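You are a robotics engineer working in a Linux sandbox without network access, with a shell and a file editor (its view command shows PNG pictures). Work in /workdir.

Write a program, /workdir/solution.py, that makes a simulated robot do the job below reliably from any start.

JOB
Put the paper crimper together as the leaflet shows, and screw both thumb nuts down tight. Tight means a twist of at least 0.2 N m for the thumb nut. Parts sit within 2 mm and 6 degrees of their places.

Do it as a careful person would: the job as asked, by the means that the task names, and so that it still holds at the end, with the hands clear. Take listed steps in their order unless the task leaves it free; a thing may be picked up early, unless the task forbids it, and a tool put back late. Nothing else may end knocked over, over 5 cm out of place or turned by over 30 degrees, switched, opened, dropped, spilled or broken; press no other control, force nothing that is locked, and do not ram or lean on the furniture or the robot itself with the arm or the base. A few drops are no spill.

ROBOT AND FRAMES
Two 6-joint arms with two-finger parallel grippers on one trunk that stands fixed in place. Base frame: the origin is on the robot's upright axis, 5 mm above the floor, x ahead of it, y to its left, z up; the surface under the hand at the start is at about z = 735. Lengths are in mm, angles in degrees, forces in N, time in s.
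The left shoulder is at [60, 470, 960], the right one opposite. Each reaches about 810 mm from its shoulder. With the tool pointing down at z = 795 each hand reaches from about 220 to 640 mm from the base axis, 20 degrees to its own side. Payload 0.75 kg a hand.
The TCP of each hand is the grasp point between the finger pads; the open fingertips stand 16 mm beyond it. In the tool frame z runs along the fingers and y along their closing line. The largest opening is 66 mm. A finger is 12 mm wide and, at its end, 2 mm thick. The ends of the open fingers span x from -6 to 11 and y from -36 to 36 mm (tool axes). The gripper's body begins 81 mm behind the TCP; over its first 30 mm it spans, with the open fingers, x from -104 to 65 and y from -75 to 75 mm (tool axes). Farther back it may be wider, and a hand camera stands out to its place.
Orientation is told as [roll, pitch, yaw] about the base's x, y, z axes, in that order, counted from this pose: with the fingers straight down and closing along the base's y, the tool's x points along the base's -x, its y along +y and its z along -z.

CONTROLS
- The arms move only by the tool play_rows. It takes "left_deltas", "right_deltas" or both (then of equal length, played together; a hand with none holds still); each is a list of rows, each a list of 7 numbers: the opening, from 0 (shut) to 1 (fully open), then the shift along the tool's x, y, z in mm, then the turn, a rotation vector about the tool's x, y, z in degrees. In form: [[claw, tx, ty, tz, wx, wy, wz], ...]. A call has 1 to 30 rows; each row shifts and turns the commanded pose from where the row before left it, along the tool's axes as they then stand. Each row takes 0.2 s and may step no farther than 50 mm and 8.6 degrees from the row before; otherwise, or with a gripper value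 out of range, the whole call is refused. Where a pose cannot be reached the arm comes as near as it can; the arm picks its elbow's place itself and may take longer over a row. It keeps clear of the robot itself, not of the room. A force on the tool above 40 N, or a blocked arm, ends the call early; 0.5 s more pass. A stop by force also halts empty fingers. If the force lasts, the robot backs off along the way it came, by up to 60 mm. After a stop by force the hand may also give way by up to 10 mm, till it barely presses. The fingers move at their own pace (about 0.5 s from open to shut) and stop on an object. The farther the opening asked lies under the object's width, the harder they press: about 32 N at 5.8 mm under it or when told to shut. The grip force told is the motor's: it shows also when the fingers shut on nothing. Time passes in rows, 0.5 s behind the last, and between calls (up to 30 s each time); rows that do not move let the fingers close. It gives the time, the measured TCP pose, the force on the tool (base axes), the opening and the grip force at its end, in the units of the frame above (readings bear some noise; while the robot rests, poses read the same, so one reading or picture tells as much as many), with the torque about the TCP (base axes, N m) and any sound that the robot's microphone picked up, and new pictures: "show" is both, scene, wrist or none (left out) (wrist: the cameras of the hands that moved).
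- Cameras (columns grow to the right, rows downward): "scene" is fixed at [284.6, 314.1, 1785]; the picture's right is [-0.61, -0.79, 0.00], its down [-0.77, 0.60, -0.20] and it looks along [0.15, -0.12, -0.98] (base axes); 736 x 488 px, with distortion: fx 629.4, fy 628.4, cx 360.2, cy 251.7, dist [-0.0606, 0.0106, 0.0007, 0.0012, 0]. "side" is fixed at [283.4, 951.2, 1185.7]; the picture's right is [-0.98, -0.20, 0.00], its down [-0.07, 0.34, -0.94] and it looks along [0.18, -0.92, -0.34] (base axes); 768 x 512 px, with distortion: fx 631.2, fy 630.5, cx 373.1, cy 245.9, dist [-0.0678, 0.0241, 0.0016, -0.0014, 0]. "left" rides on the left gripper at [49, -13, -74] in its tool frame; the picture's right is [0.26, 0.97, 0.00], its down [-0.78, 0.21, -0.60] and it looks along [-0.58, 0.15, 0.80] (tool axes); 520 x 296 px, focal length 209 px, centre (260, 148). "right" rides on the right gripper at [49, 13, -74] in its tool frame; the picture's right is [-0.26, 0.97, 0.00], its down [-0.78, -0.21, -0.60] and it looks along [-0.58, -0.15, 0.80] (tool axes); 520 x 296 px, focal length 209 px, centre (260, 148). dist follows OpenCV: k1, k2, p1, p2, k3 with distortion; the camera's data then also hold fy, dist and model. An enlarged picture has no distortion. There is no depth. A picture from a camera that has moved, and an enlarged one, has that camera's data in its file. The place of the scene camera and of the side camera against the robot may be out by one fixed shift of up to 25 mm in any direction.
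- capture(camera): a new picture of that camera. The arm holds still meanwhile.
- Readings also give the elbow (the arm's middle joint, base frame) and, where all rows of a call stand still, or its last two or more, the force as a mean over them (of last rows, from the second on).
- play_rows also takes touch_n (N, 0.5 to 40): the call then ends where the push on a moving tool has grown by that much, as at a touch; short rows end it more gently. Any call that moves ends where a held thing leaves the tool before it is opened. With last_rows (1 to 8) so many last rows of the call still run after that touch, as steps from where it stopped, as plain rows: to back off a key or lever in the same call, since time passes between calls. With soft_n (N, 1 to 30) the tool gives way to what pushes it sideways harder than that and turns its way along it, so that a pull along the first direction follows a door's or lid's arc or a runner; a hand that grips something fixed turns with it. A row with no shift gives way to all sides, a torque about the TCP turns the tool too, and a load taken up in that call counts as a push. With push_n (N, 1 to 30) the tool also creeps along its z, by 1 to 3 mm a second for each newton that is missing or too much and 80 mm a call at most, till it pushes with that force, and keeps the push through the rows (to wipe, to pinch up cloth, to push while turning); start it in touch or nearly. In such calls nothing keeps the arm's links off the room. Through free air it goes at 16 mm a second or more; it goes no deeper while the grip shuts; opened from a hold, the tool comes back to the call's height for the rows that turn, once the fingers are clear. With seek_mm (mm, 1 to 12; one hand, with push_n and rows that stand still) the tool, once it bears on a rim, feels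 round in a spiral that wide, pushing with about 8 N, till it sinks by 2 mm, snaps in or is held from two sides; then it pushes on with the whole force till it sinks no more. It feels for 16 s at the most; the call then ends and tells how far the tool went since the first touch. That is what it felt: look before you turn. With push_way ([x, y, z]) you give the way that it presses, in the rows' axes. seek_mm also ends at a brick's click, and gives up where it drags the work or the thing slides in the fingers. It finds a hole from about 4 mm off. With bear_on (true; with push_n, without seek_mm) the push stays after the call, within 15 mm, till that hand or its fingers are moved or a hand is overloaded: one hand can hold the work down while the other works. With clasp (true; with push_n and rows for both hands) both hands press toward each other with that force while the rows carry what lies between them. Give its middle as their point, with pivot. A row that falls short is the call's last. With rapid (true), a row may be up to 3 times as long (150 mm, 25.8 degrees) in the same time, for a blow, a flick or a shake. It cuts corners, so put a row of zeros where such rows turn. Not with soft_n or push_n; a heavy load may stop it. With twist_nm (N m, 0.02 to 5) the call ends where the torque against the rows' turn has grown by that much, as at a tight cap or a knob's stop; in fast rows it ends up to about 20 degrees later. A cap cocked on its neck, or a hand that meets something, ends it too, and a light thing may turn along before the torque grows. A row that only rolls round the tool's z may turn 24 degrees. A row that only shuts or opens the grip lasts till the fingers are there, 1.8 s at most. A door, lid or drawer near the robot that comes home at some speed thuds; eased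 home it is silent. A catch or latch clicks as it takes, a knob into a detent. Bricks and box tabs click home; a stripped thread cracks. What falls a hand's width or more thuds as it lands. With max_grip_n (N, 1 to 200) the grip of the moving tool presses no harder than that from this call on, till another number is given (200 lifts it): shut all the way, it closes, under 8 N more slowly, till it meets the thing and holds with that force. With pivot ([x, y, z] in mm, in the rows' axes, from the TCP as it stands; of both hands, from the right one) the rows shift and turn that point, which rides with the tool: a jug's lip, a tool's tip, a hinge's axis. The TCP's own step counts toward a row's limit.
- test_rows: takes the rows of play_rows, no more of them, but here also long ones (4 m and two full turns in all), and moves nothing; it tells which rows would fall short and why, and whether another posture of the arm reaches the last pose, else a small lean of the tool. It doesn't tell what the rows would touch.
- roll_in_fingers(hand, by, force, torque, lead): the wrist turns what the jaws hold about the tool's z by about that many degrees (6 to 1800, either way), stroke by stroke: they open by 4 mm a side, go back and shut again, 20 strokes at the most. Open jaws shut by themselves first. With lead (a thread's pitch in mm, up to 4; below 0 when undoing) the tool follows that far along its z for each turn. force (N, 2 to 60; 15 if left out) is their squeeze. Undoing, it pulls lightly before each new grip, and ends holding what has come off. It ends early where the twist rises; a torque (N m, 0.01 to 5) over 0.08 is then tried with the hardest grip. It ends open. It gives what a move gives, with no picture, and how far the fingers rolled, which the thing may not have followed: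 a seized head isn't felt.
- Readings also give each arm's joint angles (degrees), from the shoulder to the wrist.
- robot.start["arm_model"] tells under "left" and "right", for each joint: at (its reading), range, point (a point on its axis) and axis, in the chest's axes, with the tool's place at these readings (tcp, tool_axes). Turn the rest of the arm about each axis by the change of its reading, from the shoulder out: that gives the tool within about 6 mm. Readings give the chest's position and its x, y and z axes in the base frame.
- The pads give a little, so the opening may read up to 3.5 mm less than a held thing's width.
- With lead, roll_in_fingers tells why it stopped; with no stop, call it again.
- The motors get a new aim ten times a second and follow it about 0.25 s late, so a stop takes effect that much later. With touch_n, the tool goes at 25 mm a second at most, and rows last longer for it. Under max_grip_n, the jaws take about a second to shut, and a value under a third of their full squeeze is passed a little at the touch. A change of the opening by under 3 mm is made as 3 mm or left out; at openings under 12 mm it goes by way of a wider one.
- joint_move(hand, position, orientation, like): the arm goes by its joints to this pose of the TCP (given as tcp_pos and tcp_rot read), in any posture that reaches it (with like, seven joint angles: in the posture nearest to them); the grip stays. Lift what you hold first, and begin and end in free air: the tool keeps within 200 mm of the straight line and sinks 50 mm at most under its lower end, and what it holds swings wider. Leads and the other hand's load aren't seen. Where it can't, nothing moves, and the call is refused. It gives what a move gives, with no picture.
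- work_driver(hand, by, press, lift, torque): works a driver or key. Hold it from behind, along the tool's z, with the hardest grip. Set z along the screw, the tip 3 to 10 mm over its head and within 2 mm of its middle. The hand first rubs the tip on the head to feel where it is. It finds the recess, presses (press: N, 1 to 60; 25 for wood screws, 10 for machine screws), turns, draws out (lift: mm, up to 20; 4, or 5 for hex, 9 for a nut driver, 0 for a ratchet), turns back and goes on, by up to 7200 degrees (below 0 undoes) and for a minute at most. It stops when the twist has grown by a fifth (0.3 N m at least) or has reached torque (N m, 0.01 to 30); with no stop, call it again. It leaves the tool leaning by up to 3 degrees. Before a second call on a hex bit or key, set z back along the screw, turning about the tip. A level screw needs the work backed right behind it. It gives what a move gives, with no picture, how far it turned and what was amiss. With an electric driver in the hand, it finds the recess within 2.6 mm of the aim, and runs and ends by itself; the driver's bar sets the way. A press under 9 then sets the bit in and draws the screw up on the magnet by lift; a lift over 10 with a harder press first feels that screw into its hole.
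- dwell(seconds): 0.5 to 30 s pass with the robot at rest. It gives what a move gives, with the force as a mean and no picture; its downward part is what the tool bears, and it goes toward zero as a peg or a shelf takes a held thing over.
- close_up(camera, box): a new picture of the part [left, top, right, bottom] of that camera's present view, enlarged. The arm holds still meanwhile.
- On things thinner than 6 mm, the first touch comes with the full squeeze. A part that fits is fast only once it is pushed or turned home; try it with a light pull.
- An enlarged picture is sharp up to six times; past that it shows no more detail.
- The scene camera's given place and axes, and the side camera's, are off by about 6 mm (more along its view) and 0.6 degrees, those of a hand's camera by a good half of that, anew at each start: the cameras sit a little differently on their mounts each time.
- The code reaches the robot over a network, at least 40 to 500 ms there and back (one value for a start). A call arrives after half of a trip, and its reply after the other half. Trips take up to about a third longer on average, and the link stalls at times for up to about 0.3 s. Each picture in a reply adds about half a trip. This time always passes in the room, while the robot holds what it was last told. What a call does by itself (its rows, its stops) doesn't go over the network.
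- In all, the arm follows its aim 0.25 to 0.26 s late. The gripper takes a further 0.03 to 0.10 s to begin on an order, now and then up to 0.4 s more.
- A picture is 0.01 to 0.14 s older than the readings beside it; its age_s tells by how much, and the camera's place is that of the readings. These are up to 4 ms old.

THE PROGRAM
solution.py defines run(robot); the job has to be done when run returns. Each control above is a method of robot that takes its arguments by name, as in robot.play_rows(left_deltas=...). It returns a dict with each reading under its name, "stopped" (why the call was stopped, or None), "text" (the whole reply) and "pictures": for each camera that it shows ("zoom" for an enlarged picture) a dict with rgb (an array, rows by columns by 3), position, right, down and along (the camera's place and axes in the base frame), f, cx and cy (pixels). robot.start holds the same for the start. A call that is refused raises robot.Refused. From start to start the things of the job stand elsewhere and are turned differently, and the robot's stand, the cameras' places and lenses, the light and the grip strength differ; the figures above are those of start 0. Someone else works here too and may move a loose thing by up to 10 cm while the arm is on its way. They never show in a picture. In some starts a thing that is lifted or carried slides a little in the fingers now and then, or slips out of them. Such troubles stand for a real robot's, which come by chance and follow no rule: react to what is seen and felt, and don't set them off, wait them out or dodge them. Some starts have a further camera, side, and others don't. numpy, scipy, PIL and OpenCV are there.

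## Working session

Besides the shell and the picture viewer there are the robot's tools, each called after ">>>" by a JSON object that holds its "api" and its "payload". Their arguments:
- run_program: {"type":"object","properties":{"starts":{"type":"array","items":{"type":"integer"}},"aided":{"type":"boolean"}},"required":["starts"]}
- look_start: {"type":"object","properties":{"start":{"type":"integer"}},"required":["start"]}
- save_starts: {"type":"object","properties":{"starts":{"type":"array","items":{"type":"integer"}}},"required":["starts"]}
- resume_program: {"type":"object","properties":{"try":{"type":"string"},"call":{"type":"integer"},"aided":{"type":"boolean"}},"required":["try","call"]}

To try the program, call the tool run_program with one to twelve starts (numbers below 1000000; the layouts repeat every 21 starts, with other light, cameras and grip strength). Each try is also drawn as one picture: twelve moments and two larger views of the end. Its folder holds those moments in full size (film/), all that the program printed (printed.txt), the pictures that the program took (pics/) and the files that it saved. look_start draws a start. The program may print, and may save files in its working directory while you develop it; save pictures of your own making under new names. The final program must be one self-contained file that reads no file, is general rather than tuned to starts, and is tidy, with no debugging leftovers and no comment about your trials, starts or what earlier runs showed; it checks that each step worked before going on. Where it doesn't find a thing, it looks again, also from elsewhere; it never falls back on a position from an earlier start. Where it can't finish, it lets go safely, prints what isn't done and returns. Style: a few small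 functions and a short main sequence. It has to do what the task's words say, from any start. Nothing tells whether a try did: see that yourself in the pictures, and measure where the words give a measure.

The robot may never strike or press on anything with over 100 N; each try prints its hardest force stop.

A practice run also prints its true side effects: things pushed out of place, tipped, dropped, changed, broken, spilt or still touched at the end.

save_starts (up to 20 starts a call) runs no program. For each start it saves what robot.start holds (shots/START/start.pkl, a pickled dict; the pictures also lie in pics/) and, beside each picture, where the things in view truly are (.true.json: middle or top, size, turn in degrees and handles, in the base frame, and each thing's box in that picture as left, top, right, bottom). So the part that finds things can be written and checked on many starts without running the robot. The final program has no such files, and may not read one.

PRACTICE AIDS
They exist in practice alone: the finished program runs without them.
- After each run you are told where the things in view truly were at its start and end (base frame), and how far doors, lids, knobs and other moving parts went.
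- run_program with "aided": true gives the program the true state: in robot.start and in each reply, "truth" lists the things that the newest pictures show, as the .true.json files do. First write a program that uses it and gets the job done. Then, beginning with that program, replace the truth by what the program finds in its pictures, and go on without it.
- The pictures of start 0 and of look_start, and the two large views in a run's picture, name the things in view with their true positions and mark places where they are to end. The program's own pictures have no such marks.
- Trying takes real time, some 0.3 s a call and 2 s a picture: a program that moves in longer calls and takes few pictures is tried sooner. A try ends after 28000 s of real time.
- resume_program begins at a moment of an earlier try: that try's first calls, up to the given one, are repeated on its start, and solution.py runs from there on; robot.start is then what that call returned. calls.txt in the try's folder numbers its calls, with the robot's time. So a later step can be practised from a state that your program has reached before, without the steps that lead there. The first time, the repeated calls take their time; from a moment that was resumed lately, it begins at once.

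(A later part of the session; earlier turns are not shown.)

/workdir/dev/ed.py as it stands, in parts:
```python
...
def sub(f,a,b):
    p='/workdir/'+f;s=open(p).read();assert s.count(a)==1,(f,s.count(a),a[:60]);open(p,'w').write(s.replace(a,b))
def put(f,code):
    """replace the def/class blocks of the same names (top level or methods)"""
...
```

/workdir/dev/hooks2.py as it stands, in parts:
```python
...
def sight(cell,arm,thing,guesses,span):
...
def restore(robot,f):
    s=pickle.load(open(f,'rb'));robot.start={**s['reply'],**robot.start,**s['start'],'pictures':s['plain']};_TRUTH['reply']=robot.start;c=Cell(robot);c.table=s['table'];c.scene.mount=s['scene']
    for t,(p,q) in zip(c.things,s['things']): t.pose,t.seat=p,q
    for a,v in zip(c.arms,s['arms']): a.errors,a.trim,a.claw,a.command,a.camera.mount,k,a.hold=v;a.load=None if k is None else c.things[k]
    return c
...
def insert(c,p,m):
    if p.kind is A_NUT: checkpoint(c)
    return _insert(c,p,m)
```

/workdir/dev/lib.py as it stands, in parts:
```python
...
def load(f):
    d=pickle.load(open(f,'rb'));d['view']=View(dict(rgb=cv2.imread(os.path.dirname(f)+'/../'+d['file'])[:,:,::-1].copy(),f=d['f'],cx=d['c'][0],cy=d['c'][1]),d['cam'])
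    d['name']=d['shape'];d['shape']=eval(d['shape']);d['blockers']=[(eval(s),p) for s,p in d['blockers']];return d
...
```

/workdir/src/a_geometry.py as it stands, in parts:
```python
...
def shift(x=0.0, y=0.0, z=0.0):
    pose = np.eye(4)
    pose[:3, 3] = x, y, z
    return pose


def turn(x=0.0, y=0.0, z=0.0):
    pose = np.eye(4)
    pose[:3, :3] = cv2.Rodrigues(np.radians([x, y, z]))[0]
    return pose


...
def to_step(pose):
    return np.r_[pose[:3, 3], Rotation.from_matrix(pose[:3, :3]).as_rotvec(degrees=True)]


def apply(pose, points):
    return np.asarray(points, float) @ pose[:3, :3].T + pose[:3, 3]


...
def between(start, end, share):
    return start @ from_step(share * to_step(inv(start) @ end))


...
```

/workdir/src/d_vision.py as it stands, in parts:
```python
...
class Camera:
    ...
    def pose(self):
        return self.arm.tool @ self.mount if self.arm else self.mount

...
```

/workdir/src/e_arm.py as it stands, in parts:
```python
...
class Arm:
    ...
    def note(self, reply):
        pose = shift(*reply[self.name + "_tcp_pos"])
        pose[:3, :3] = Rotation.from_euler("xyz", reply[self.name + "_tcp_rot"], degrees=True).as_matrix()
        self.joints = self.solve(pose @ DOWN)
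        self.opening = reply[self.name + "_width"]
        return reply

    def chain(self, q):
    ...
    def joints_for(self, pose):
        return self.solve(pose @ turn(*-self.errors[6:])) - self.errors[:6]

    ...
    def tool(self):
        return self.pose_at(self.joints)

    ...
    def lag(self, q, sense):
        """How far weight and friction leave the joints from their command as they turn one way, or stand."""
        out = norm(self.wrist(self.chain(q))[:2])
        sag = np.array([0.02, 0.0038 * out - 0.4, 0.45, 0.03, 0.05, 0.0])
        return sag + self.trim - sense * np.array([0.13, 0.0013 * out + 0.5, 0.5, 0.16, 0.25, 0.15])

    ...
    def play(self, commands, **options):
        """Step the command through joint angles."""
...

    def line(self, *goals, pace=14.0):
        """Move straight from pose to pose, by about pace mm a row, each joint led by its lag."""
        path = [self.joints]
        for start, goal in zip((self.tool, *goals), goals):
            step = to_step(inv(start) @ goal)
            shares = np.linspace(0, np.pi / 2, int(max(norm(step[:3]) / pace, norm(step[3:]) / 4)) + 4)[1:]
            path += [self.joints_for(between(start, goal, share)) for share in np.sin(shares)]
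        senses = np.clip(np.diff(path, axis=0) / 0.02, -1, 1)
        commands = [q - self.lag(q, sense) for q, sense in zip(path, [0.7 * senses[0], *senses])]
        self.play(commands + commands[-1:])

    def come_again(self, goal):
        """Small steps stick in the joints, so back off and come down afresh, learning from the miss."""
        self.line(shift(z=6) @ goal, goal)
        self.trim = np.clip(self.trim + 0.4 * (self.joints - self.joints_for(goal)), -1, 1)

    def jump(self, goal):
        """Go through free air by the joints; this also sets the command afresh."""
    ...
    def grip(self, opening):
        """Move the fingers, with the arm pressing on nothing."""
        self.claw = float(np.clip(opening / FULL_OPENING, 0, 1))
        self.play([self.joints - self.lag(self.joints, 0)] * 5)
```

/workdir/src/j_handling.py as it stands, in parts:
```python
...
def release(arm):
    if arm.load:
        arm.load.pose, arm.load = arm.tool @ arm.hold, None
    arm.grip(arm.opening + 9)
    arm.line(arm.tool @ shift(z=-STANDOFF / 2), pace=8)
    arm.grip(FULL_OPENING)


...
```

```bash
cd /workdir; cat src/j_handling.py src/k_assembly.py src/z_main.py; cat dev/hooks.py dev/hooks2.py dev/ed.py dev/lib.py dev/show.py; cat /tmp/x.py
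```

```text
# ---------------------------------------------------------------- taking and placing things

def examine(cell, thing):
    """Measure how a loose thing lies, with the hand's camera that gets the best view of it."""
    kind, middle = thing.kind, apply(thing.pose, np.mean(thing.kind.shape.bounds, axis=0))
    views = [((arm, tool), -tool[2, 2] + 0.15 * (arm is cell.left)) for arm in cell.arms
             for tool in islice(viewpoints(cell, arm, middle, max(170, 70 + kind.patch[0])), 1)]
    if not views:
        raise Trouble(f"the {kind.name} is out of reach")
    (arm, tool), _ = best(views)[0]
    travel(cell, arm, tool)
    others = [placed(rest, middle) for rest in kind.rests if kind.small]
    thing.pose = sight(cell, arm, thing, [thing.pose] + others, 20)


def check_hold(cell, arm, span=2):
    """Measure how the part sits in the fingers, in which it may have slid or tipped."""
    guesses = [arm.tool @ shift(*TIP) @ turn(y=tip) @ shift(*-TIP) @ arm.hold for tip in (0, -10, 10, -22, 22)]
    arm.hold = inv(arm.tool) @ sight(cell, arm, arm.load, guesses, span)


def settle(arm, goal, within):
    """Bring the tool to a goal, as closely as its joints allow."""
    arm.line(goal, pace=8)
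    for _ in range(5):
        if norm((goal - arm.tool)[:3, 3] * (1, 1, 0.7)) > within:
            arm.come_again(goal)


def take_hold(cell, thing, move):
    """Close the fingers on a thing, looking at it again on the way. Gives its pose in the tool."""
    arm, grip = move.arm, move.grip
    travel(cell, arm, thing.pose @ inv(grip.hold) @ shift(z=-STANDOFF))
    if thing is not cell.board:
        thing.pose = sight(cell, arm, thing, [thing.pose], 10)
    arm.grip(grip.width + SPARE)
    settle(arm, thing.pose @ inv(grip.hold) @ shift(z=-STANDOFF / 2), 2.5)
    if thing is not cell.board:
        thing.pose = sight(cell, arm, thing, [thing.pose], 3)
    settle(arm, thing.pose @ inv(grip.hold), 1.3)
    arm.grip(0)
    if not min(grip.width - 5, 0.6 * grip.width) < arm.opening < grip.width + 3:
        raise Trouble(f"the fingers missed the {thing.kind.name}")
    miss = to_step(inv(arm.tool) @ thing.pose @ inv(grip.hold))
    return from_step(miss * (1, 0, 1, 0, 1, 0)) @ grip.hold


def pick(cell, part, move):
    arm = move.arm
    arm.hold, arm.load, part.pose = take_hold(cell, part, move), part, None
    arm.line(shift(z=50) @ arm.tool, pace=8)
    check_hold(cell, arm, 5)


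def release(arm):
    if arm.load:
        arm.load.pose, arm.load = arm.tool @ arm.hold, None
    arm.grip(arm.opening + 9)
    arm.line(arm.tool @ shift(z=-STANDOFF / 2), pace=8)
    arm.grip(FULL_OPENING)


def set_down(cell, part, move):
    arm = move.arm
    travel(cell, arm, shift(z=25) @ move.target @ inv(arm.hold))
    with suppress(Trouble):
        check_hold(cell, arm, 5)
    arm.line(shift(z=-1) @ move.target @ inv(arm.hold), pace=4)
    release(arm)
    part.pose = cell.landed(part, part.pose)


def slide_to(cell, thing, target):
    """Slide the frame or the board over the table by one of its posts."""
    examine(cell, thing)
    for move in pickups(cell, thing, thing.pose, cell.arms, thing.kind.grips, 1):
        take_hold(cell, thing, move)
        way = shift(*(target - thing.pose)[:2, 3])
        move.arm.line(way @ move.arm.tool, pace=4)
        thing.pose = way @ thing.pose
        release(move.arm)
# ---------------------------------------------------------------- putting parts in

def sight_frame(cell, arm, span):
    cell.frame.pose = sight(cell, arm, cell.frame, [cell.frame.pose], span)


def peek_at_frame(cell, arm, over):
    """The plate hides the frame, so look at it from beside the pose over it."""
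    def edges_in_view(tool):
        view = View(arm.camera.plain, tool @ arm.camera.mount)
        return len(outline(view, FRAME, cell.frame.pose, fingers(tool, arm.opening) + [(PLATE, tool @ arm.hold)], 5000)[0])

    tools = [shift(*aside) @ over for aside in ring(55, 0, sides=12)]
    tool, _ = best((tool, edges_in_view(tool) * arm.reaches(over, tool)) for tool in tools)[0]
    arm.line(tool)
    sight_frame(cell, arm, 10)
    arm.line(over)


def insert(cell, part, move):
    """Line the held part up over its place and lower it in. Where it catches, lift it and try again."""
    arm, frame, entry = move.arm, cell.frame, part.kind.entry
    bottom = entry - 4 if part.kind is A_NUT else 2

    def tool(height):
        return frame.pose @ shift(z=height) @ move.target @ inv(arm.hold)

    def lowered():
        for height, goal in [(height, tool(height)) for height in [*np.arange(entry - 5, bottom + 3, -8), bottom]]:
            arm.line(goal, pace=3)
            if height > entry - 20:
                check_hold(cell, arm)
            held = inv(frame.pose) @ arm.tool @ arm.hold
            left = held[2, 3] - move.target[2, 3]
            if left > height + 3 or angle(held[:3, 0], move.target[:3, 0]) > 7:
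                return left < bottom + 5
        return True

    travel(cell, arm, tool(entry + 22))
    for span in (15, 3, 3, 3, 3, 3):
        check_hold(cell, arm, 5)
        arm.line(tool(entry + 12))
        if part.kind is A_PLATE:
            peek_at_frame(cell, arm, tool(entry + 12))
        else:
            sight_frame(cell, arm, span)
        check_hold(cell, arm)
        settle(arm, tool(entry + 2), 0.8)
        if lowered():
            return
        arm.line(frame.pose @ shift(z=entry + 12 + move.target[2, 3] - (inv(frame.pose) @ arm.tool @ arm.hold)[2, 3])
                 @ inv(frame.pose) @ arm.tool, pace=5)
    raise Trouble(f"the {part.kind.name} does not go in")


def install(cell, part, move):
    arm = move.arm
    insert(cell, part, move)
    if part.kind is A_NUT:
        screw(cell, arm, part, move.target)
    release(arm)
    part.pose = sight(cell, arm, part, [cell.frame.pose @ move.target], 2)
    part.seat = move.target


def screw(cell, arm, nut, seat):
    raise KeyError
STEPS = [(A_DRIVE_ROLLER, shift(z=47)), (AN_UPPER_ROLLER, shift(z=77)), (A_BLOCK, shift(40, 0, 90)),
         (A_BLOCK, shift(-40, 0, 90)), (A_PLATE, shift(z=102))] + [(A_NUT, shift(*stud, 114)) for stud in STUDS]


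def survey(cell):
    for arm in cell.arms:
        park(cell, arm)
    for thing in cell.things:
        if thing.seat is None:
            thing.pose = None
    search(cell, cell.scene)


def recover(cell):
    for arm in cell.arms:
        if arm.load and arm.opening > 8:
            raise KeyError("holding")
        if arm.claw < 1:
            release(arm)
    survey(cell)


def run(robot):
    cell = Cell(robot)
    for arm in cell.arms[::-1]:
        park(cell, arm)
        calibrate_camera(arm)
    search(cell, cell.scene)
    calibrate_arms(cell)
    survey(cell)
    for thing, awkwardness in ((cell.frame, frame_awkwardness), (cell.board, board_awkwardness)):
        if (target := handiest_place(cell, thing, awkwardness)) is not thing.pose:
            slide_to(cell, thing, target)
            survey(cell)
    for kind, seat in STEPS:
        for _ in range(7):
            try:
                part = [part for part in cell.loose(kind) if part.pose is not None][0]
                examine(cell, part)
                move = next(plan(cell, part, seat))
                pick(cell, part, move)
                (install if move.final else set_down)(cell, part, move)
                if move.final:
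                    break
            except Trouble as trouble:
                print(trouble)
                recover(cell)
    park(cell, cell.left)
# dev-only instrumentation, appended to the built program
import os,pickle,time as _time,sys
np.set_printoptions(precision=1,suppress=True,linewidth=170)
os.makedirs('dbg',exist_ok=True);_N=[0];_CALLS=[0];_TRUTH={};_LOG=open('log.txt','w')
def say(*a): print(f'[{_CALLS[0]}]',*a,file=_LOG,flush=True)
_NAMES={id(v):k for k,v in list(globals().items()) if isinstance(v,Shape)};_NAMES.update({id(v):f'FINGERS[{k}]' for k,v in FINGERS.items()})
def _dump(view,shape,guesses,span,blockers,slack,pose,score):
    _N[0]+=1;name=f'dbg/{_N[0]:03d}_{_NAMES.get(id(shape),"x")}'
    if not hasattr(view,'file'): view.file=name+'.jpg';cv2.imwrite(view.file,view.rgb[:,:,::-1],[1,95])
    pickle.dump(dict(file=view.file,f=view.f,c=view.centre+.5,cam=view.pose,shape=_NAMES.get(id(shape)),guesses=guesses,span=span,slack=slack,blockers=[(_NAMES.get(id(s)),p) for s,p in blockers],pose=pose,score=score,call=_CALLS[0],by=sys._getframe(3).f_code.co_name+"<"+sys._getframe(4).f_code.co_name+"<"+getattr(sys._getframe(4).f_back,"f_code").co_name),open(name+'.pkl','wb'))
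_match=match
def match(view,shape,guesses,span,blockers=(),slack=(10,10),plane=LEVEL):
    r=_match(view,shape,guesses,span,blockers,slack,plane);_dump(view,shape,guesses,span,blockers,(slack,plane),*r);return r
class _Spy:
    def __init__(s,r): s._r=r;s.start=r.start;s.Refused=r.Refused;s._t(r.start)
    def _t(s,rep):
        if rep.get('truth'): _TRUTH['now']=rep['truth']
        if 'left_tcp_pos' in rep: _TRUTH['reply']=rep
    def __getattr__(s,n):
        def f(**k):
            rep=getattr(s._r,n)(**k);_CALLS[0]+=1;s._t(rep)
            if rep.get('stopped') or n=='roll_in_fingers' or 'sound' in rep['text'] or 'out of reach' in rep['text']: say(n,'STOP',rep.get('stopped'),'|',' / '.join(l for l in rep['text'].split('\n') if not l.startswith(('left_','right_','chest','time')))[:500])
            return rep
        return f
def desc(p): return f'{p[:3,3]} yaw {heading(p[:,0]):.1f} tilt {angle(p[:3,2],UP):.1f}'
def versus(thing,pose=None):
    pose=thing.pose if pose is None else pose
    if pose is None: return f'{thing.kind.name}: MISSING'
    c=apply(pose,np.mean(thing.kind.shape.bounds,axis=0));T=[t for t in _TRUTH.get('now',[]) if t['name'].endswith(thing.kind.name)]
    if not T: return f'{thing.kind.name}: {desc(pose)}'
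    t=min(T,key=lambda t:norm(c-t['centre']));return f"{thing.kind.name}: {desc(pose)} err {c-t['centre']} true yaw {t['yaw']} tilt {t['tilt']}"
_search=search
def search(cell,camera):
    t=_time.process_time();miss=[x for x in cell.things if x.pose is None];_search(cell,camera);say('search',camera.name,f'{_time.process_time()-t:.1f}s')
    for x in miss: say('  ',versus(x))
_cal=calibrate_arms
def calibrate_arms(cell):
    m=cell.scene.mount;_cal(cell);say('cal L',cell.left.errors,'R',cell.right.errors,'table',round(cell.table,1),'scene',to_step(inv(m)@cell.scene.mount))
exec(open('/workdir/dev/hooks2.py').read())
_run=run
def run(robot):
    try: _run(_Spy(robot))
    except BaseException:
        import traceback;say(traceback.format_exc()[-900:]);print('CRASH',repr(sys.exc_info()[1]))
    finally: say('cpu',round(_time.process_time(),1))
_CELL=[]
_sight=sight
def sight(cell,arm,thing,guesses,span):
    _CELL[:]=[cell]
    try: p=_sight(cell,arm,thing,guesses,span)
    except Trouble: say('  sight FAILED',thing.kind.name,'dbg',_N[0],f'{_LAST[0]:.2f}');raise
    by=sys._getframe(1).f_code.co_name;extra=''
    if thing is cell.frame and arm.load: extra=f'HELD in frame {to_step(inv(p)@arm.tool@arm.hold)} F {np.array(_TRUTH["reply"][arm.name+"_contact_force"])}'
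    elif thing is arm.load and norm((p-cell.frame.pose)[:2,3])<70: extra=f'HELD in frame {desc(inv(cell.frame.pose)@p)}'
    elif thing is not cell.frame and norm((p-cell.frame.pose)[:2,3])<60 and arm.load is None: extra=f'in frame {desc(inv(cell.frame.pose)@p)}'
    say(f'  {by} {thing.kind.name.split()[-1]} d{_N[0]} {_LAST[0]:.2f} moved {to_step(inv(guesses[0])@p)}',extra);return p
_LAST=[0];_match2=match
def match(*a,**k):
    r=_match2(*a,**k);_LAST[0]=r[1];return r
def _wrap(name,note=lambda *a:''):
    f=globals()[name]
    def g(*a,**k):
        say(name.upper(),note(*a),'t',_TRUTH['reply']['time']);return f(*a,**k)
    globals()[name]=g
_wrap('pick',lambda c,p,m:f'{versus(p)} | {m.arm.name} lean {angle(-(p.pose@inv(m.grip.hold))[:3,2],UP):.0f} w {m.grip.width:.0f} cost {m.cost:.0f} final {m.final}')
_wrap('insert',lambda c,p,m:f'open {m.arm.opening} slip {to_step(inv(m.grip.hold)@m.arm.hold)}');_wrap('set_down',lambda c,p,m:desc(m.target))
_wrap('slide_to',lambda c,t,m:f'{t.kind.name} {(m-t.pose)[:2,3]}');_wrap('recover',lambda c:sys.exc_info()[1])
def checkpoint(cell):
    idx=lambda t:None if t is None else cell.things.index(t)
    pickle.dump(dict(table=cell.table,scene=cell.scene.mount,plain={c.name:c.plain for c in (cell.scene,cell.left.camera,cell.right.camera)},start={k:cell.robot.start[k] for k in('arm_model','chest position')},things=[(t.pose,t.seat) for t in cell.things],
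      arms=[(a.errors,a.trim,a.claw,a.command,a.camera.mount,idx(a.load),a.hold) for a in cell.arms],reply={k:v for k,v in _TRUTH['reply'].items() if k!='pictures'}),open(f'state_{_CALLS[0]}.pkl','wb'));say('CHECKPOINT')
def restore(robot,f):
    s=pickle.load(open(f,'rb'));robot.start={**s['reply'],**robot.start,**s['start'],'pictures':s['plain']};_TRUTH['reply']=robot.start;c=Cell(robot);c.table=s['table'];c.scene.mount=s['scene']
    for t,(p,q) in zip(c.things,s['things']): t.pose,t.seat=p,q
    for a,v in zip(c.arms,s['arms']): a.errors,a.trim,a.claw,a.command,a.camera.mount,k,a.hold=v;a.load=None if k is None else c.things[k]
    return c
_insert=insert
def insert(c,p,m):
    if p.kind is A_NUT: checkpoint(c)
    return _insert(c,p,m)
import re
def sub(f,a,b):
    p='/workdir/'+f;s=open(p).read();assert s.count(a)==1,(f,s.count(a),a[:60]);open(p,'w').write(s.replace(a,b))
def put(f,code):
    """replace the def/class blocks of the same names (top level or methods)"""
    p='/workdir/'+f;s=open(p).read();code=code.strip('\n');ind=re.match(' *',code).group()
    for blk in re.split(r'\n+(?=%s(?:def|class) )'%ind,code):
        name=re.match(r' *(def|class) (\w+)',blk).group(2)
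        m=re.search(r'^%s(def|class) %s\b.*\n(?:(?:%s .*)?\n)*'%(ind,name,ind),s+'\n',re.M)
        if m: old=m.group().rstrip('\n');s=s.replace(old,blk.rstrip('\n'));last=blk.rstrip('\n')
        else: s=s.replace(last,last+('\n\n' if ind else '\n\n\n')+blk.rstrip('\n')) if 'last' in dir() else s.rstrip('\n')+('\n\n' if ind else '\n\n\n')+blk.rstrip('\n')+'\n';last=blk.rstrip('\n')
    open(p,'w').write(s)
def drop(f,name,ind=''):
    p='/workdir/'+f;s=open(p).read();m=re.search(r'^%s(def|class) %s\b.*\n(?:(?:%s .*)?\n)*'%(ind,name,ind),s,re.M);open(p,'w').write(s.replace(m.group(),''))
import sys,pickle,glob,json,time
sys.path.insert(0,'/workdir')
for _f in sorted(glob.glob('/workdir/src/*.py')): exec(compile(open(_f).read(),_f,'exec'))
from mont import mont
np.set_printoptions(precision=2,suppress=True,linewidth=160)
def draw(view,items,blockers=(),zoom=1,text=''):
    im=cv2.resize(view.rgb[:,:,::-1],None,fx=zoom,fy=zoom,interpolation=cv2.INTER_CUBIC).copy()
    for k,(shape,pose) in enumerate(items):
        _,px,_=outline(view,shape,pose,blockers,most=900)
        for u,v in (px+.5)*zoom-.5: im[int(round(v)),int(round(u))]=[(0,0,255),(255,0,255),(0,255,255),(255,255,0)][k%4]
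    cv2.putText(im,text,(3,14),0,.5,(0,255,255))
    return im
def camera_pose(p):
    pose=shift(*p['position']);pose[:3,:3]=Rotation.from_matrix(np.c_[p['right'],p['down'],p['along']]).as_matrix();return pose
import os
def load(f):
    d=pickle.load(open(f,'rb'));d['view']=View(dict(rgb=cv2.imread(os.path.dirname(f)+'/../'+d['file'])[:,:,::-1].copy(),f=d['f'],cx=d['c'][0],cy=d['c'][1]),d['cam'])
    d['name']=d['shape'];d['shape']=eval(d['shape']);d['blockers']=[(eval(s),p) for s,p in d['blockers']];return d
def card(d,pose=None,text='',w=390):
    pose=d['pose'] if pose is None else pose;v=d['view'];px=v.project(apply(pose,d['shape'].corners));lo,hi=np.clip(px.min(0),0,v.size),np.clip(px.max(0),0,v.size)
    z=float(np.clip(min(w/(hi[0]-lo[0]+40),w*.66/(hi[1]-lo[1]+30)),.3,3));h=int(w*.66)
    im=cv2.warpAffine(v.rgb[:,:,::-1],np.c_[np.eye(2)*z,(w/2,h/2)-z*(lo+hi)/2],(w,h),flags=cv2.INTER_LINEAR)
    for u,y in (outline(v,d['shape'],pose,d['blockers'],most=600)[1]-(lo+hi)/2)*z+(w/2,h/2):
        if 0<=u<w-1 and 0<=y<h-1: im[int(round(y)),int(round(u))]=(255,0,255) if d['name'] in('NUT','DRIVE_ROLLER','BOARD') else (0,0,255)
    cv2.rectangle(im,(0,0),(w,14),0,-1);cv2.putText(im,text,(2,11),0,.4,(0,255,255));return im
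# show.py run_dir  [a-b | regex]...   -> v/a.png
from lib import *
import re
fs=[f for D in sorted(glob.glob('/workdir/runs/'+sys.argv[1])) for f in sorted(glob.glob(D+'/dbg/*.pkl'))];ims=[]
for f in fs:
    b=os.path.basename(f)[:-4];n=int(b[:3]);d=pickle.load(open(f,'rb'));t=f"s{f.split('start')[1].split('/')[0]} {b} c{d['call']} {d['score']:.2f} {d['by']}"
    if all((int(a.split('-')[0])<=n<=int(a.split('-')[1])) if re.fullmatch(r'\d+-\d+',a) else re.search(a,t) for a in sys.argv[2:]): ims.append((f,t))
print(len(ims));ims=ims[:40];c=5 if len(ims)>16 else 4 if len(ims)>6 else 3
mont([card(load(f),text=t,w=1500//c) for f,t in ims],'/workdir/v/a.png',c)
def run(robot):
    cell=restore(robot,'/workdir/runs/018_start5/state_460.pkl');arm=cell.left;nut=arm.load;seat=shift(40,19,114)
    def spin(to,pace=22,**o):
        q=arm.command
        try: arm.play([np.r_[q[:5],s] for s in np.linspace(q[5],to,int(abs(to-q[5])/pace)+2)[1:]],show='wrist',**o)
        except Trouble as t: print(str(t)[:150]);return True
    def rep(w):
        r=_TRUTH['reply'];t=max([t for t in _TRUTH['now'] if 'nut' in t['name']],key=lambda t:t['centre'][2])
        print(w,'q6',round(arm.joints[5],1),round(arm.command[5],1),'Tz',r['left_wrist_torque'][2],'w',arm.opening,r['left_grasp_force'],'nut',t['centre'][2],t['yaw'],'tool',(inv(cell.frame.pose@seat)@arm.tool)[:3,3]);return r['left_wrist_torque'][2]
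    def regrip(q6,at):
        arm.grip(38);arm.load=None;spin(q6)
        for _ in range(4):
            nut.pose=sight(cell,arm,nut,[nut.pose],4);inh=inv(arm.tool)@nut.pose;miss=inh[:3,3]-at
            if norm(miss*(1,1,.6))<.9: break
            arm.come_again(arm.tool@shift(*miss))
        arm.grip(0);return inh[:3,3]
    spin(165);nut.pose=arm.tool@arm.hold
    for k in range(6):
        regrip(-163,(1,0,12));spin(165)
    print(regrip(-160,(3.5,0,12)));spin(-150,5);rep('a')
    for k in range(22):
        if spin(arm.command[5]+2.5) or abs(rep(k))>.6: break
    release(arm)
```

View /workdir/start0/pics/000_side.png

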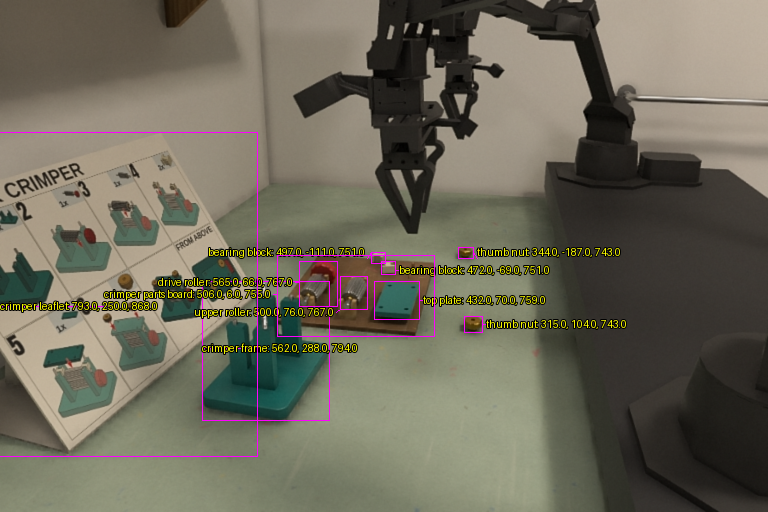

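```bash
cd /workdir; cat runs/021_start5/printed.txt | cut -c1-200; ls runs/021_start5 runs/021_start5/pics | head -30; cat runs/020_start5/printed.txt | cut -c1-200 | tail -30
```

```text
[ 3.8  0.2 11.3]
a q6 -150.6 -150.0 Tz 0.09 w 24.8 22.1 nut 850.0 175.0 tool [-1.1 -0.7 14.6]
0 q6 -148.1 -147.5 Tz 0.04 w 24.8 22.5 nut 850.0 173.0 tool [-1.  -0.6 14.6]
1 q6 -145.6 -145.0 Tz 0.08 w 24.8 22.5 nut 850.0 170.0 tool [-1.  -0.6 14.7]
2 q6 -143.1 -142.5 Tz 0.1 w 24.8 21.9 nut 850.0 168.0 tool [-1.1 -0.5 14.7]
3 q6 -140.3 -140.0 Tz 0.11 w 24.8 22.2 nut 850.0 165.0 tool [-1.1 -0.3 14.7]
4 q6 -138.2 -137.5 Tz 0.11 w 24.8 22.4 nut 850.0 163.0 tool [-1.  -0.5 14.7]
5 q6 -135.4 -135.0 Tz 0.14 w 24.8 21.8 nut 850.0 160.0 tool [-0.9 -0.6 14.7]
6 q6 -133.4 -132.5 Tz 0.18 w 24.8 22.7 nut 850.0 158.0 tool [-0.7 -0.5 14.7]
7 q6 -130.9 -130.0 Tz 0.19 w 25.2 22.3 nut 850.0 156.0 tool [-0.8 -0.3 14.7]
8 q6 -128.8 -127.5 Tz 0.2 w 25.2 21.2 nut 850.0 155.0 tool [-1.  -0.1 14.7]
9 q6 -126.1 -125.0 Tz 0.24 w 25.2 22.2 nut 850.0 155.0 tool [-1.2  0.4 14.8]
10 q6 -123.1 -122.5 Tz 0.16 w 25.2 22.0 nut 850.0 155.0 tool [-1.4  0.6 14.8]
11 q6 -120.7 -120.0 Tz 0.18 w 25.2 21.9 nut 850.0 155.0 tool [-1.6  0.8 14.8]
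12 q6 -118.3 -117.5 Tz 0.15 w 24.8 22.2 nut 850.0 154.0 tool [-1.6  0.9 14.8]
13 q6 -115.5 -115.0 Tz 0.16 w 24.8 22.1 nut 850.0 154.0 tool [-1.8  1.2 14.8]
14 q6 -113.1 -112.5 Tz 0.17 w 24.4 21.8 nut 850.0 154.0 tool [-2.   1.5 14.7]
15 q6 -110.9 -110.0 Tz 0.23 w 24.4 22.1 nut 850.0 154.0 tool [-2.2  1.8 14.7]
16 q6 -108.6 -107.5 Tz 0.33 w 24.4 22.0 nut 850.0 154.0 tool [-2.6  2.1 14.8]
17 q6 -106.4 -105.0 Tz 0.35 w 24.4 22.1 nut 850.0 153.0 tool [-2.6  2.3 14.9]
18 q6 -104.0 -102.5 Tz 0.4 w 24.4 21.9 nut 850.0 152.0 tool [-2.6  2.6 14.9]
19 q6 -101.6 -100.0 Tz 0.43 w 24.4 22.1 nut 850.0 150.0 tool [-2.6  2.9 14.7]
20 q6 -98.9 -97.5 Tz 0.28 w 24.8 21.8 nut 850.0 150.0 tool [-2.4  3.1 14.7]
21 q6 -96.5 -95.0 Tz 0.3 w 24.8 21.5 nut 850.0 150.0 tool [-2.2  3.2 14.8]
runs/021_start5:
calls.txt
dbg
film
film.png
log.txt
pics
printed.txt
solution.py

runs/021_start5/pics:
514_zoom.json
514_zoom.png
515_left.json
515_left.png
517_left.json
517_left.png
518_zoom.json
518_zoom.png
520_zoom.json
520_zoom.png
522_zoom.json
522_zoom.png
524_left.json
524_left.png
526_left.json
526_left.png
527_zoom.json
527_zoom.png
529_zoom.json
first q6 164 F [-4.5, 2.1, 4.1] Tz 0.04 w 24.4 nut 855.0 1.0 tool [ 1.7  0.2 23.2]
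  h 8.99 in tool [ 0.8 -0.2 14.3] 0.5
0 q6 164 F [-1.9, 2.6, 0.6] Tz 0.05 w 24.4 nut 855.0 33.0 tool [ 2.5  1.1 22. ]
  h 7.91 in tool [-0.8  1.  15.1] 0.8
1 q6 164 F [-0.4, 0.1, -0.1] Tz 0.0 w 24.4 nut 854.0 63.0 tool [ 1.6  0.1 20. ]
  h 7.08 in tool [ 0.6 -0.3 12.9] 0.9
2 q6 164 F [-5.1, 2.5, 0.8] Tz 0.01 w 24.4 nut 853.0 93.0 tool [ 1.5  0.2 19.7]
  h 6.16 in tool [ 0.4 -0.3 14.2] 0.8
3 q6 164 F [2.7, -1.6, -0.7] Tz 0.05 w 24.4 nut 852.0 123.0 tool [ 1.8  0.3 17.8]
  h 5.23 in tool [ 0.3  0.1 13.6] 0.9
4 q6 164 F [-5.3, 1.6, -0.6] Tz -0.01 w 24.4 nut 851.0 153.0 tool [ 2.   0.3 18.3]
  h 4.16 in tool [ 0.2  0.4 13.9] 0.7
5 q6 164 F [-4.1, 2.3, -2.7] Tz 0.02 w 24.4 nut 850.0 -177.0 tool [ 2.1  0.5 18. ]
  h 3.34 in tool [ 0.4 -0.  14.3] 0.8
the left arm stopped: stopped in row 9 (left hand): the held thing left the tool; the commanded pose is now the measured one
6 q6 11 F [-4.9, 3.0, 7.0] Tz 0.01 w 0.0 nut 852.0 145.0 tool [-5.5 -7.2 17.7]
before q6 -100 F [-1.8, 1.0, -1.7] Tz 0.06 w 24.4 nut 850.0 144.0 tool [ 3.3 -2.6 20.6]
the left arm stopped: stopped in row 15 (left hand): the held thing left the tool; the commanded pose is now the measured one
slow q6 -57 F [-1.8, -0.6, 6.4] Tz -0.01 w 0.0 nut 850.0 139.0 tool [  2.9 -17.9  17.9]
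before q6 -100 F [6.3, -8.5, 1.2] Tz 0.05 w 0.0 nut 850.0 138.0 tool [ 10.8 -17.3  20.5]
slow q6 -1 F [-2.6, -2.1, -0.5] Tz 0.07 w 0.0 nut 850.0 138.0 tool [  9.3 -17.8  19.5]
```

```bash
cd /workdir; tail -22 runs/018_start5/log.txt | cut -c1-420; sed -n 455,485p runs/018_start5/calls.txt | cut -c1-160; head -3 runs/021_start5/calls.txt | cut -c1-200; cat build.py
```

```text
right_elbow: [40.0, -465.1, 1265.0]
chest position: [0.0, -0.3, 959.9]
chest axes: [[1.0, 0.0, -0.0002], [0.0, 1.0, 0.0002], [0.0002, -0.0002, 1.0]]
fingers rolled: 0.0
strokes: 0
stopped: the jaws are shut, and hold nothing
[465] thumb nut: [493.2 211.8 834.1] yaw -116.1 tilt 1.4 err [  6.2 -11.2 -20.8] true yaw -118.0 tilt 0 tool in frame [ 48.6  19.1 113.3] yaw 40.8 tilt 179.5
[466] Traceback (most recent call last):
  File "solution.py", line 1321, in run
    try: _run(_Spy(robot))
         ~~~~^^^^^^^^^^^^^
  File "solution.py", line 1231, in run
    (install if move.final else set_down)(cell, part, move)
    ~~~~~~~~~~~~~~~~~~~~~~~~~~~~~~~~~~~~~^^^^^^^^^^^^^^^^^^
  File "solution.py", line 1180, in install
    screw(cell, arm, part, move.target)
    ~~~~~^^^^^^^^^^^^^^^^^^^^^^^^^^^^^^
  File "solution.py", line 1317, in screw
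    raise SystemExit
SystemExit

[466] cpu 50.1
455 752.5 s close_up
456 754.8 s play_rows
457 757.1 s play_rows
458 759.4 s play_rows
459 761.5 s play_rows
460 761.7 s close_up
461 799.5 s roll_in_fingers
462 799.7 s close_up
463 864.5 s roll_in_fingers
464 864.7 s close_up
465 867.0 s roll_in_fingers
466 867.2 s close_up
1 2.2 s joint_move
2 2.4 s close_up
3 4.5 s joint_move
import glob,sys
def source():
    return '\n\n\n'.join(open(f).read().strip('\n') for f in sorted(glob.glob('/workdir/src/*.py')))+'\n'
if __name__=='__main__':
    s=source()
    if 'final' not in sys.argv: s+='\n'+open('/workdir/dev/hooks.py').read().replace("exec(open('/workdir/dev/hooks2.py').read())",open('/workdir/dev/hooks2.py').read()+''.join(open(f).read() for f in sys.argv[1:]))
    compile(s,'solution.py','exec');open('/workdir/solution.py','w').write(s)
```

```bash
cd /workdir; python - <<'E'
import pickle
s=pickle.load(open('runs/018_start5/state_460.pkl','rb'))
r=s['reply'];print(r['text']);print([t for t in r.get('truth',[]) if 'nut' in t['name']][:1])
E
cd dev; python show.py '021_start5' NUT
```

```text
time: 761.5
left_tcp_pos: [489.4, 224.9, 871.8]
left_tcp_rot: [1.6, 1.0, -37.5]
left_contact_force: [-4.4, 2.2, 5.5]
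left_wrist_torque: [0.16, 0.32, 0.0]
left_width: 24.4
left_grasp_force: 22.8
left_joint angles: [30.4, 33.7, 0.0, 76.7, -1.9, 70.3, -6.5]
left_elbow: [245.9, 361.0, 1177.0]
right_tcp_pos: [306.5, -542.7, 955.9]
right_tcp_rot: [-1.8, 1.0, 1.4]
right_contact_force: [11.0, -2.7, -0.1]
right_wrist_torque: [-0.1, -0.29, -0.02]
right_width: 65.9
right_grasp_force: 0.0
right_joint angles: [-14.9, -15.1, 0.0, 126.6, -2.2, 69.1, -15.6]
right_elbow: [40.0, -465.1, 1265.0]
left joints allow a turn about the tool's z of: [160.0, -180.0]
chest position: [-0.2, -0.1, 959.9]
chest axes: [[1.0, 0.0, 0.0001], [0.0, 1.0, 0.0], [-0.0001, 0.0, 1.0]]
[{'name': 'thumb nut', 'centre': [488.0, 223.0, 856.0], 'size': [26.0, 26.0, 16.0], 'yaw': 159.0, 'tilt': 0, 'foot_top_z': [848.0, 864.0]}]
17
```

```bash
cd /workdir; python - <<'E'
import sys;sys.path.insert(0,'dev')
from ed import *
put('src/e_arm.py','''
    def line(self, *goals, pace=14.0):
        """Move straight from pose to pose, by about pace mm a row."""
        poses = []
        for start, goal in zip((self.tool, *goals), goals):
            step = to_step(inv(start) @ goal)
            shares = np.linspace(0, np.pi / 2, int(max(norm(step[:3]) / pace, norm(step[3:]) / 4)) + 4)[1:]
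            poses += [between(start, goal, share) for share in np.sin(shares)]
        self.follow(poses)

    def follow(self, poses, **options):
        """Go through poses, one a row, each joint led by its lag."""
        path = [self.joints] + [self.joints_for(pose) for pose in poses]
        senses = np.clip(np.diff(path, axis=0) / 0.02, -1, 1)
        commands = [q - self.lag(q, sense) for q, sense in zip(path, [0.7 * senses[0], *senses])]
        self.play(commands + commands[-1:], **options)
''')
sub('src/e_arm.py','''        self.opening = reply[self.name + "_width"]
''','''        self.opening = reply[self.name + "_width"]
        self.twist = reply[self.name + "_wrist_torque"] @ pose[:3, 2]
''')
E
cat > /tmp/x.py <<'E'
def run(robot):
    cell=restore(robot,'/workdir/runs/018_start5/state_460.pkl');arm=cell.left;nut=arm.load;seat=shift(40,19,114)
    def spin(to,pace=22,**o):
        q=arm.command
        try: arm.play([np.r_[q[:5],s] for s in np.linspace(q[5],to,int(abs(to-q[5])/pace)+2)[1:]],show='wrist',**o)
        except Trouble as t: print(str(t)[:150]);return True
    def stroke(by,pace,piv,**o):
        t0=arm.tool
        try: arm.follow([t0@shift(*piv)@turn(z=a)@shift(*-piv) for a in np.linspace(0,by,int(by/pace)+2)[1:]],show='wrist',**o)
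        except Trouble as t: print(str(t)[:130]);return True
    def rep(w):
        r=_TRUTH['reply'];t=max([t for t in _TRUTH['now'] if 'nut' in t['name']],key=lambda t:t['centre'][2])
        print(w,'q6',round(arm.joints[5],1),'T',round(arm.twist,2),'F',r['left_contact_force'],'w',arm.opening,'nut',t['centre'][2],t['yaw'],'tip',apply(inv(cell.frame.pose@seat)@arm.tool,(3.15,0,0)));return arm.twist
    def regrip(q6,at):
        arm.grip(38);arm.load=None;spin(q6)
        for _ in range(4):
            nut.pose=sight(cell,arm,nut,[nut.pose],4);inh=inv(arm.tool)@nut.pose;miss=inh[:3,3]-at
            if norm(miss*(1,1,.6))<.9: break
            arm.come_again(arm.tool@shift(*miss))
        arm.grip(0);return inh[:3,3]
    spin(165);nut.pose=arm.tool@arm.hold
    for k in range(8):
        at=regrip(-160,(4,0,10));s=stroke(320,8,np.array([3.15,0,0]),twist_nm=.08);rep(at)
        if s: break
    for k in range(3):
        r=robot.dwell(seconds=1);print(r['left_wrist_torque'],end='')
    print(r['text'][:900])
    for tw in (.12,.2):
        at=regrip(-100,(4,0,10));rep(at)
        s=stroke(100,2,np.array([3.15,0,0]),twist_nm=tw);rep(tw)
    release(arm)
E
python build.py /tmp/x.py
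```

```text
(no output)
```

>>> {"api": "resume_program", "payload": {"try": "018_start5", "call": 460, "aided": true}}

```text
start 5: the program ran to its end; ended at 1014 s after 110 calls; force stops 0; side effects: none; picture: runs/022_start5/film.png
truly, at the start (base frame, mm): crimper frame middle [455.0, 252.0, 795.0], turned -67.0 degrees; drive roller middle [562.0, 43.0, 768.0], turned 97.0 degrees; upper roller middle [496.0, 43.0, 768.0], turned -78.0 degrees; bearing block middle [509.0, -235.0, 744.0], turned 153.0 degrees; bearing block middle [302.0, -220.0, 744.0], turned -154.0 degrees; top plate middle [430.0, 28.0, 760.0], turned -81.0 degrees; thumb nut middle [565.0, -117.0, 752.0], turned 110.0 degrees; thumb nut middle [502.0, -95.0, 752.0], turned -179.0 degrees; crimper parts board middle [512.0, -25.0, 755.0], turned -81.0 degrees; crimper leaflet middle [770.0, 225.0, 869.0], turned -90.0 degrees
truly, at the end (base frame, mm): crimper frame middle [459.0, 252.0, 795.0], turned -66.0 degrees; drive roller middle [463.0, 243.0, 783.0], turned -156.0 degrees; upper roller middle [458.0, 252.0, 812.0], turned -156.0 degrees; bearing block middle [442.0, 289.0, 825.0], turned -66.0 degrees; top plate middle [459.0, 252.0, 838.0], turned -65.0 degrees; thumb nut middle [493.0, 224.0, 850.0], turned 149.0 degrees; thumb nut middle [281.0, 58.0, 744.0], turned -167.0 degrees; crimper leaflet middle [770.0, 225.0, 869.0], turned -90.0 degrees; crimper parts board middle [512.0, -25.0, 755.0], turned -81.0 degrees
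[ 4.1  0.5 10.2] q6 160.4 T 0.04 F [4.3, -3.3, -4.5] w 24.8 nut 855.0 41.0 tip [ 1.6  0.2 18. ]
[ 3.3 -0.1 10.4] q6 161.0 T 0.04 F [15.2, -9.8, -3.2] w 25.2 nut 854.0 83.0 tip [ 1.9  0.7 17.3]
[4.4 0.6 9.4] q6 160.4 T 0.03 F [7.7, -4.7, -4.6] w 24.4 nut 853.0 124.0 tip [ 1.5 -0.3 15.2]
[3.4 0.1 9.8] q6 160.2 T 0.03 F [15.2, -8.3, -1.8] w 24.8 nut 852.0 164.0 tip [ 2.   0.5 15.1]
[ 3.7  0.5 10.4] q6 160.3 T 0.02 F [9.4, -4.6, -4.2] w 24.8 nut 851.0 -150.0 tip [ 1.9  0.4 15. ]
[ 2.3  1.2 10.3] q6 160.6 T 0.04 F [12.1, -8.9, -2.6] w 24.4 nut 850.0 -113.0 tip [ 1.5 -0.  13.6]
[ 3.8 -0.2 10.5] q6 160.7 T 0.06 F [4.2, -4.6, -6.2] w 24.4 nut 850.0 149.0 tip [ 1.2 -0.2 12.4]
the left arm stopped: stopped in row 22 (left hand): the held thing left the tool; the commanded pose is now the measured one
[ 3.8 -0.1 10. ] q6 0.5 T -0.09 F [9.2, -5.7, 2.1] w 0.0 nut 850.0 -97.0 tip [ 10.3 -10.3  16.8]
[0.26, 0.26, -0.08][0.25, 0.26, -0.04][0.27, 0.27, -0.03]time: 951.8
left_tcp_pos: [485.9, 210.7, 865.1]
left_tcp_rot: [1.2, -0.7, -32.8]
left_contact_force: [8.6, -5.2, 3.3]
left_mean force: [8.71, -5.56, 2.63]
left_wrist_torque: [0.27, 0.27, -0.03]
left_width: 0.0
left_grasp_force: 17.2
left_joint angles: [31.8, 34.1, 0.0, 77.5, -1.3, 67.8, -0.5]
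left_elbow: [245.1, 354.8, 1174.9]
right_tcp_pos: [305.9, -542.6, 955.7]
right_tcp_rot: [-1.8, 1.1, 1.4]
right_contact_force: [1.3, -0.4, 0.7]
right_mean force: [1.17, -0.31, 0.54]
right_wrist_torque: [-0.03, 0.05, -0.03]
right_width: 65.9
right_grasp_force: 0.1
right_joint angles: [-14.9, -15.2, 0.0, 126.6, -2.2, 69.1, -15.6]
right_elbow: [40.0, -464.9, 1265.0]
chest position: [-0.1, -0.1, 959.9]
chest axes: [[1.0, 0.0, 0.0], [0.0, 1.0, 0.0], [0.0, 0.0, 1.0]]
[ 4.4 -1.   6.5] q6 -97.8 T -0.03 F [-11.6, 5.5, -6.8] w 24.8 nut 850.0 -149.0 tip [ 2.7  4.2 12.4]
0.12 q6 0.5 T 0.19 F [8.3, -6.4, 0.2] w 25.2 nut 850.0 151.0 tip [ 3.   4.7 12.5]
[ 4.1 -0.2 10.9] q6 -99.7 T 0.06 F [-2.4, 1.8, -0.6] w 24.8 nut 850.0 151.0 tip [ 2.9  4.4 14. ]
0.2 q6 -1.8 T 0.25 F [7.8, -4.3, -0.3] w 25.2 nut 850.0 149.0 tip [ 4.   5.3 14.7]
```

```bash
cd /workdir
cd dev; python show.py '022_start5' 1-6; python - <<'E'
import cv2,glob
f=sorted(glob.glob('/workdir/runs/022_start5/dbg/*.jpg'));print(len(f))
a=cv2.imread(f[-1]);b=cv2.imread(sorted(glob.glob('/workdir/runs/022_start5/pics/*left.png'))[-2]);print(a.shape,b.shape)
b=cv2.resize(b,(a.shape[1],a.shape[0]));c=cv2.imread('/workdir/v/a.png');t=cv2.hconcat([a,b]);t=cv2.resize(t,(c.shape[1],t.shape[0]*c.shape[1]//t.shape[1]));cv2.imwrite('/workdir/v/a.png',cv2.vconcat([c[:c.shape[0]//2],t]))
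E
```

```text
6
31
(296, 520, 3) (296, 520, 3)
```

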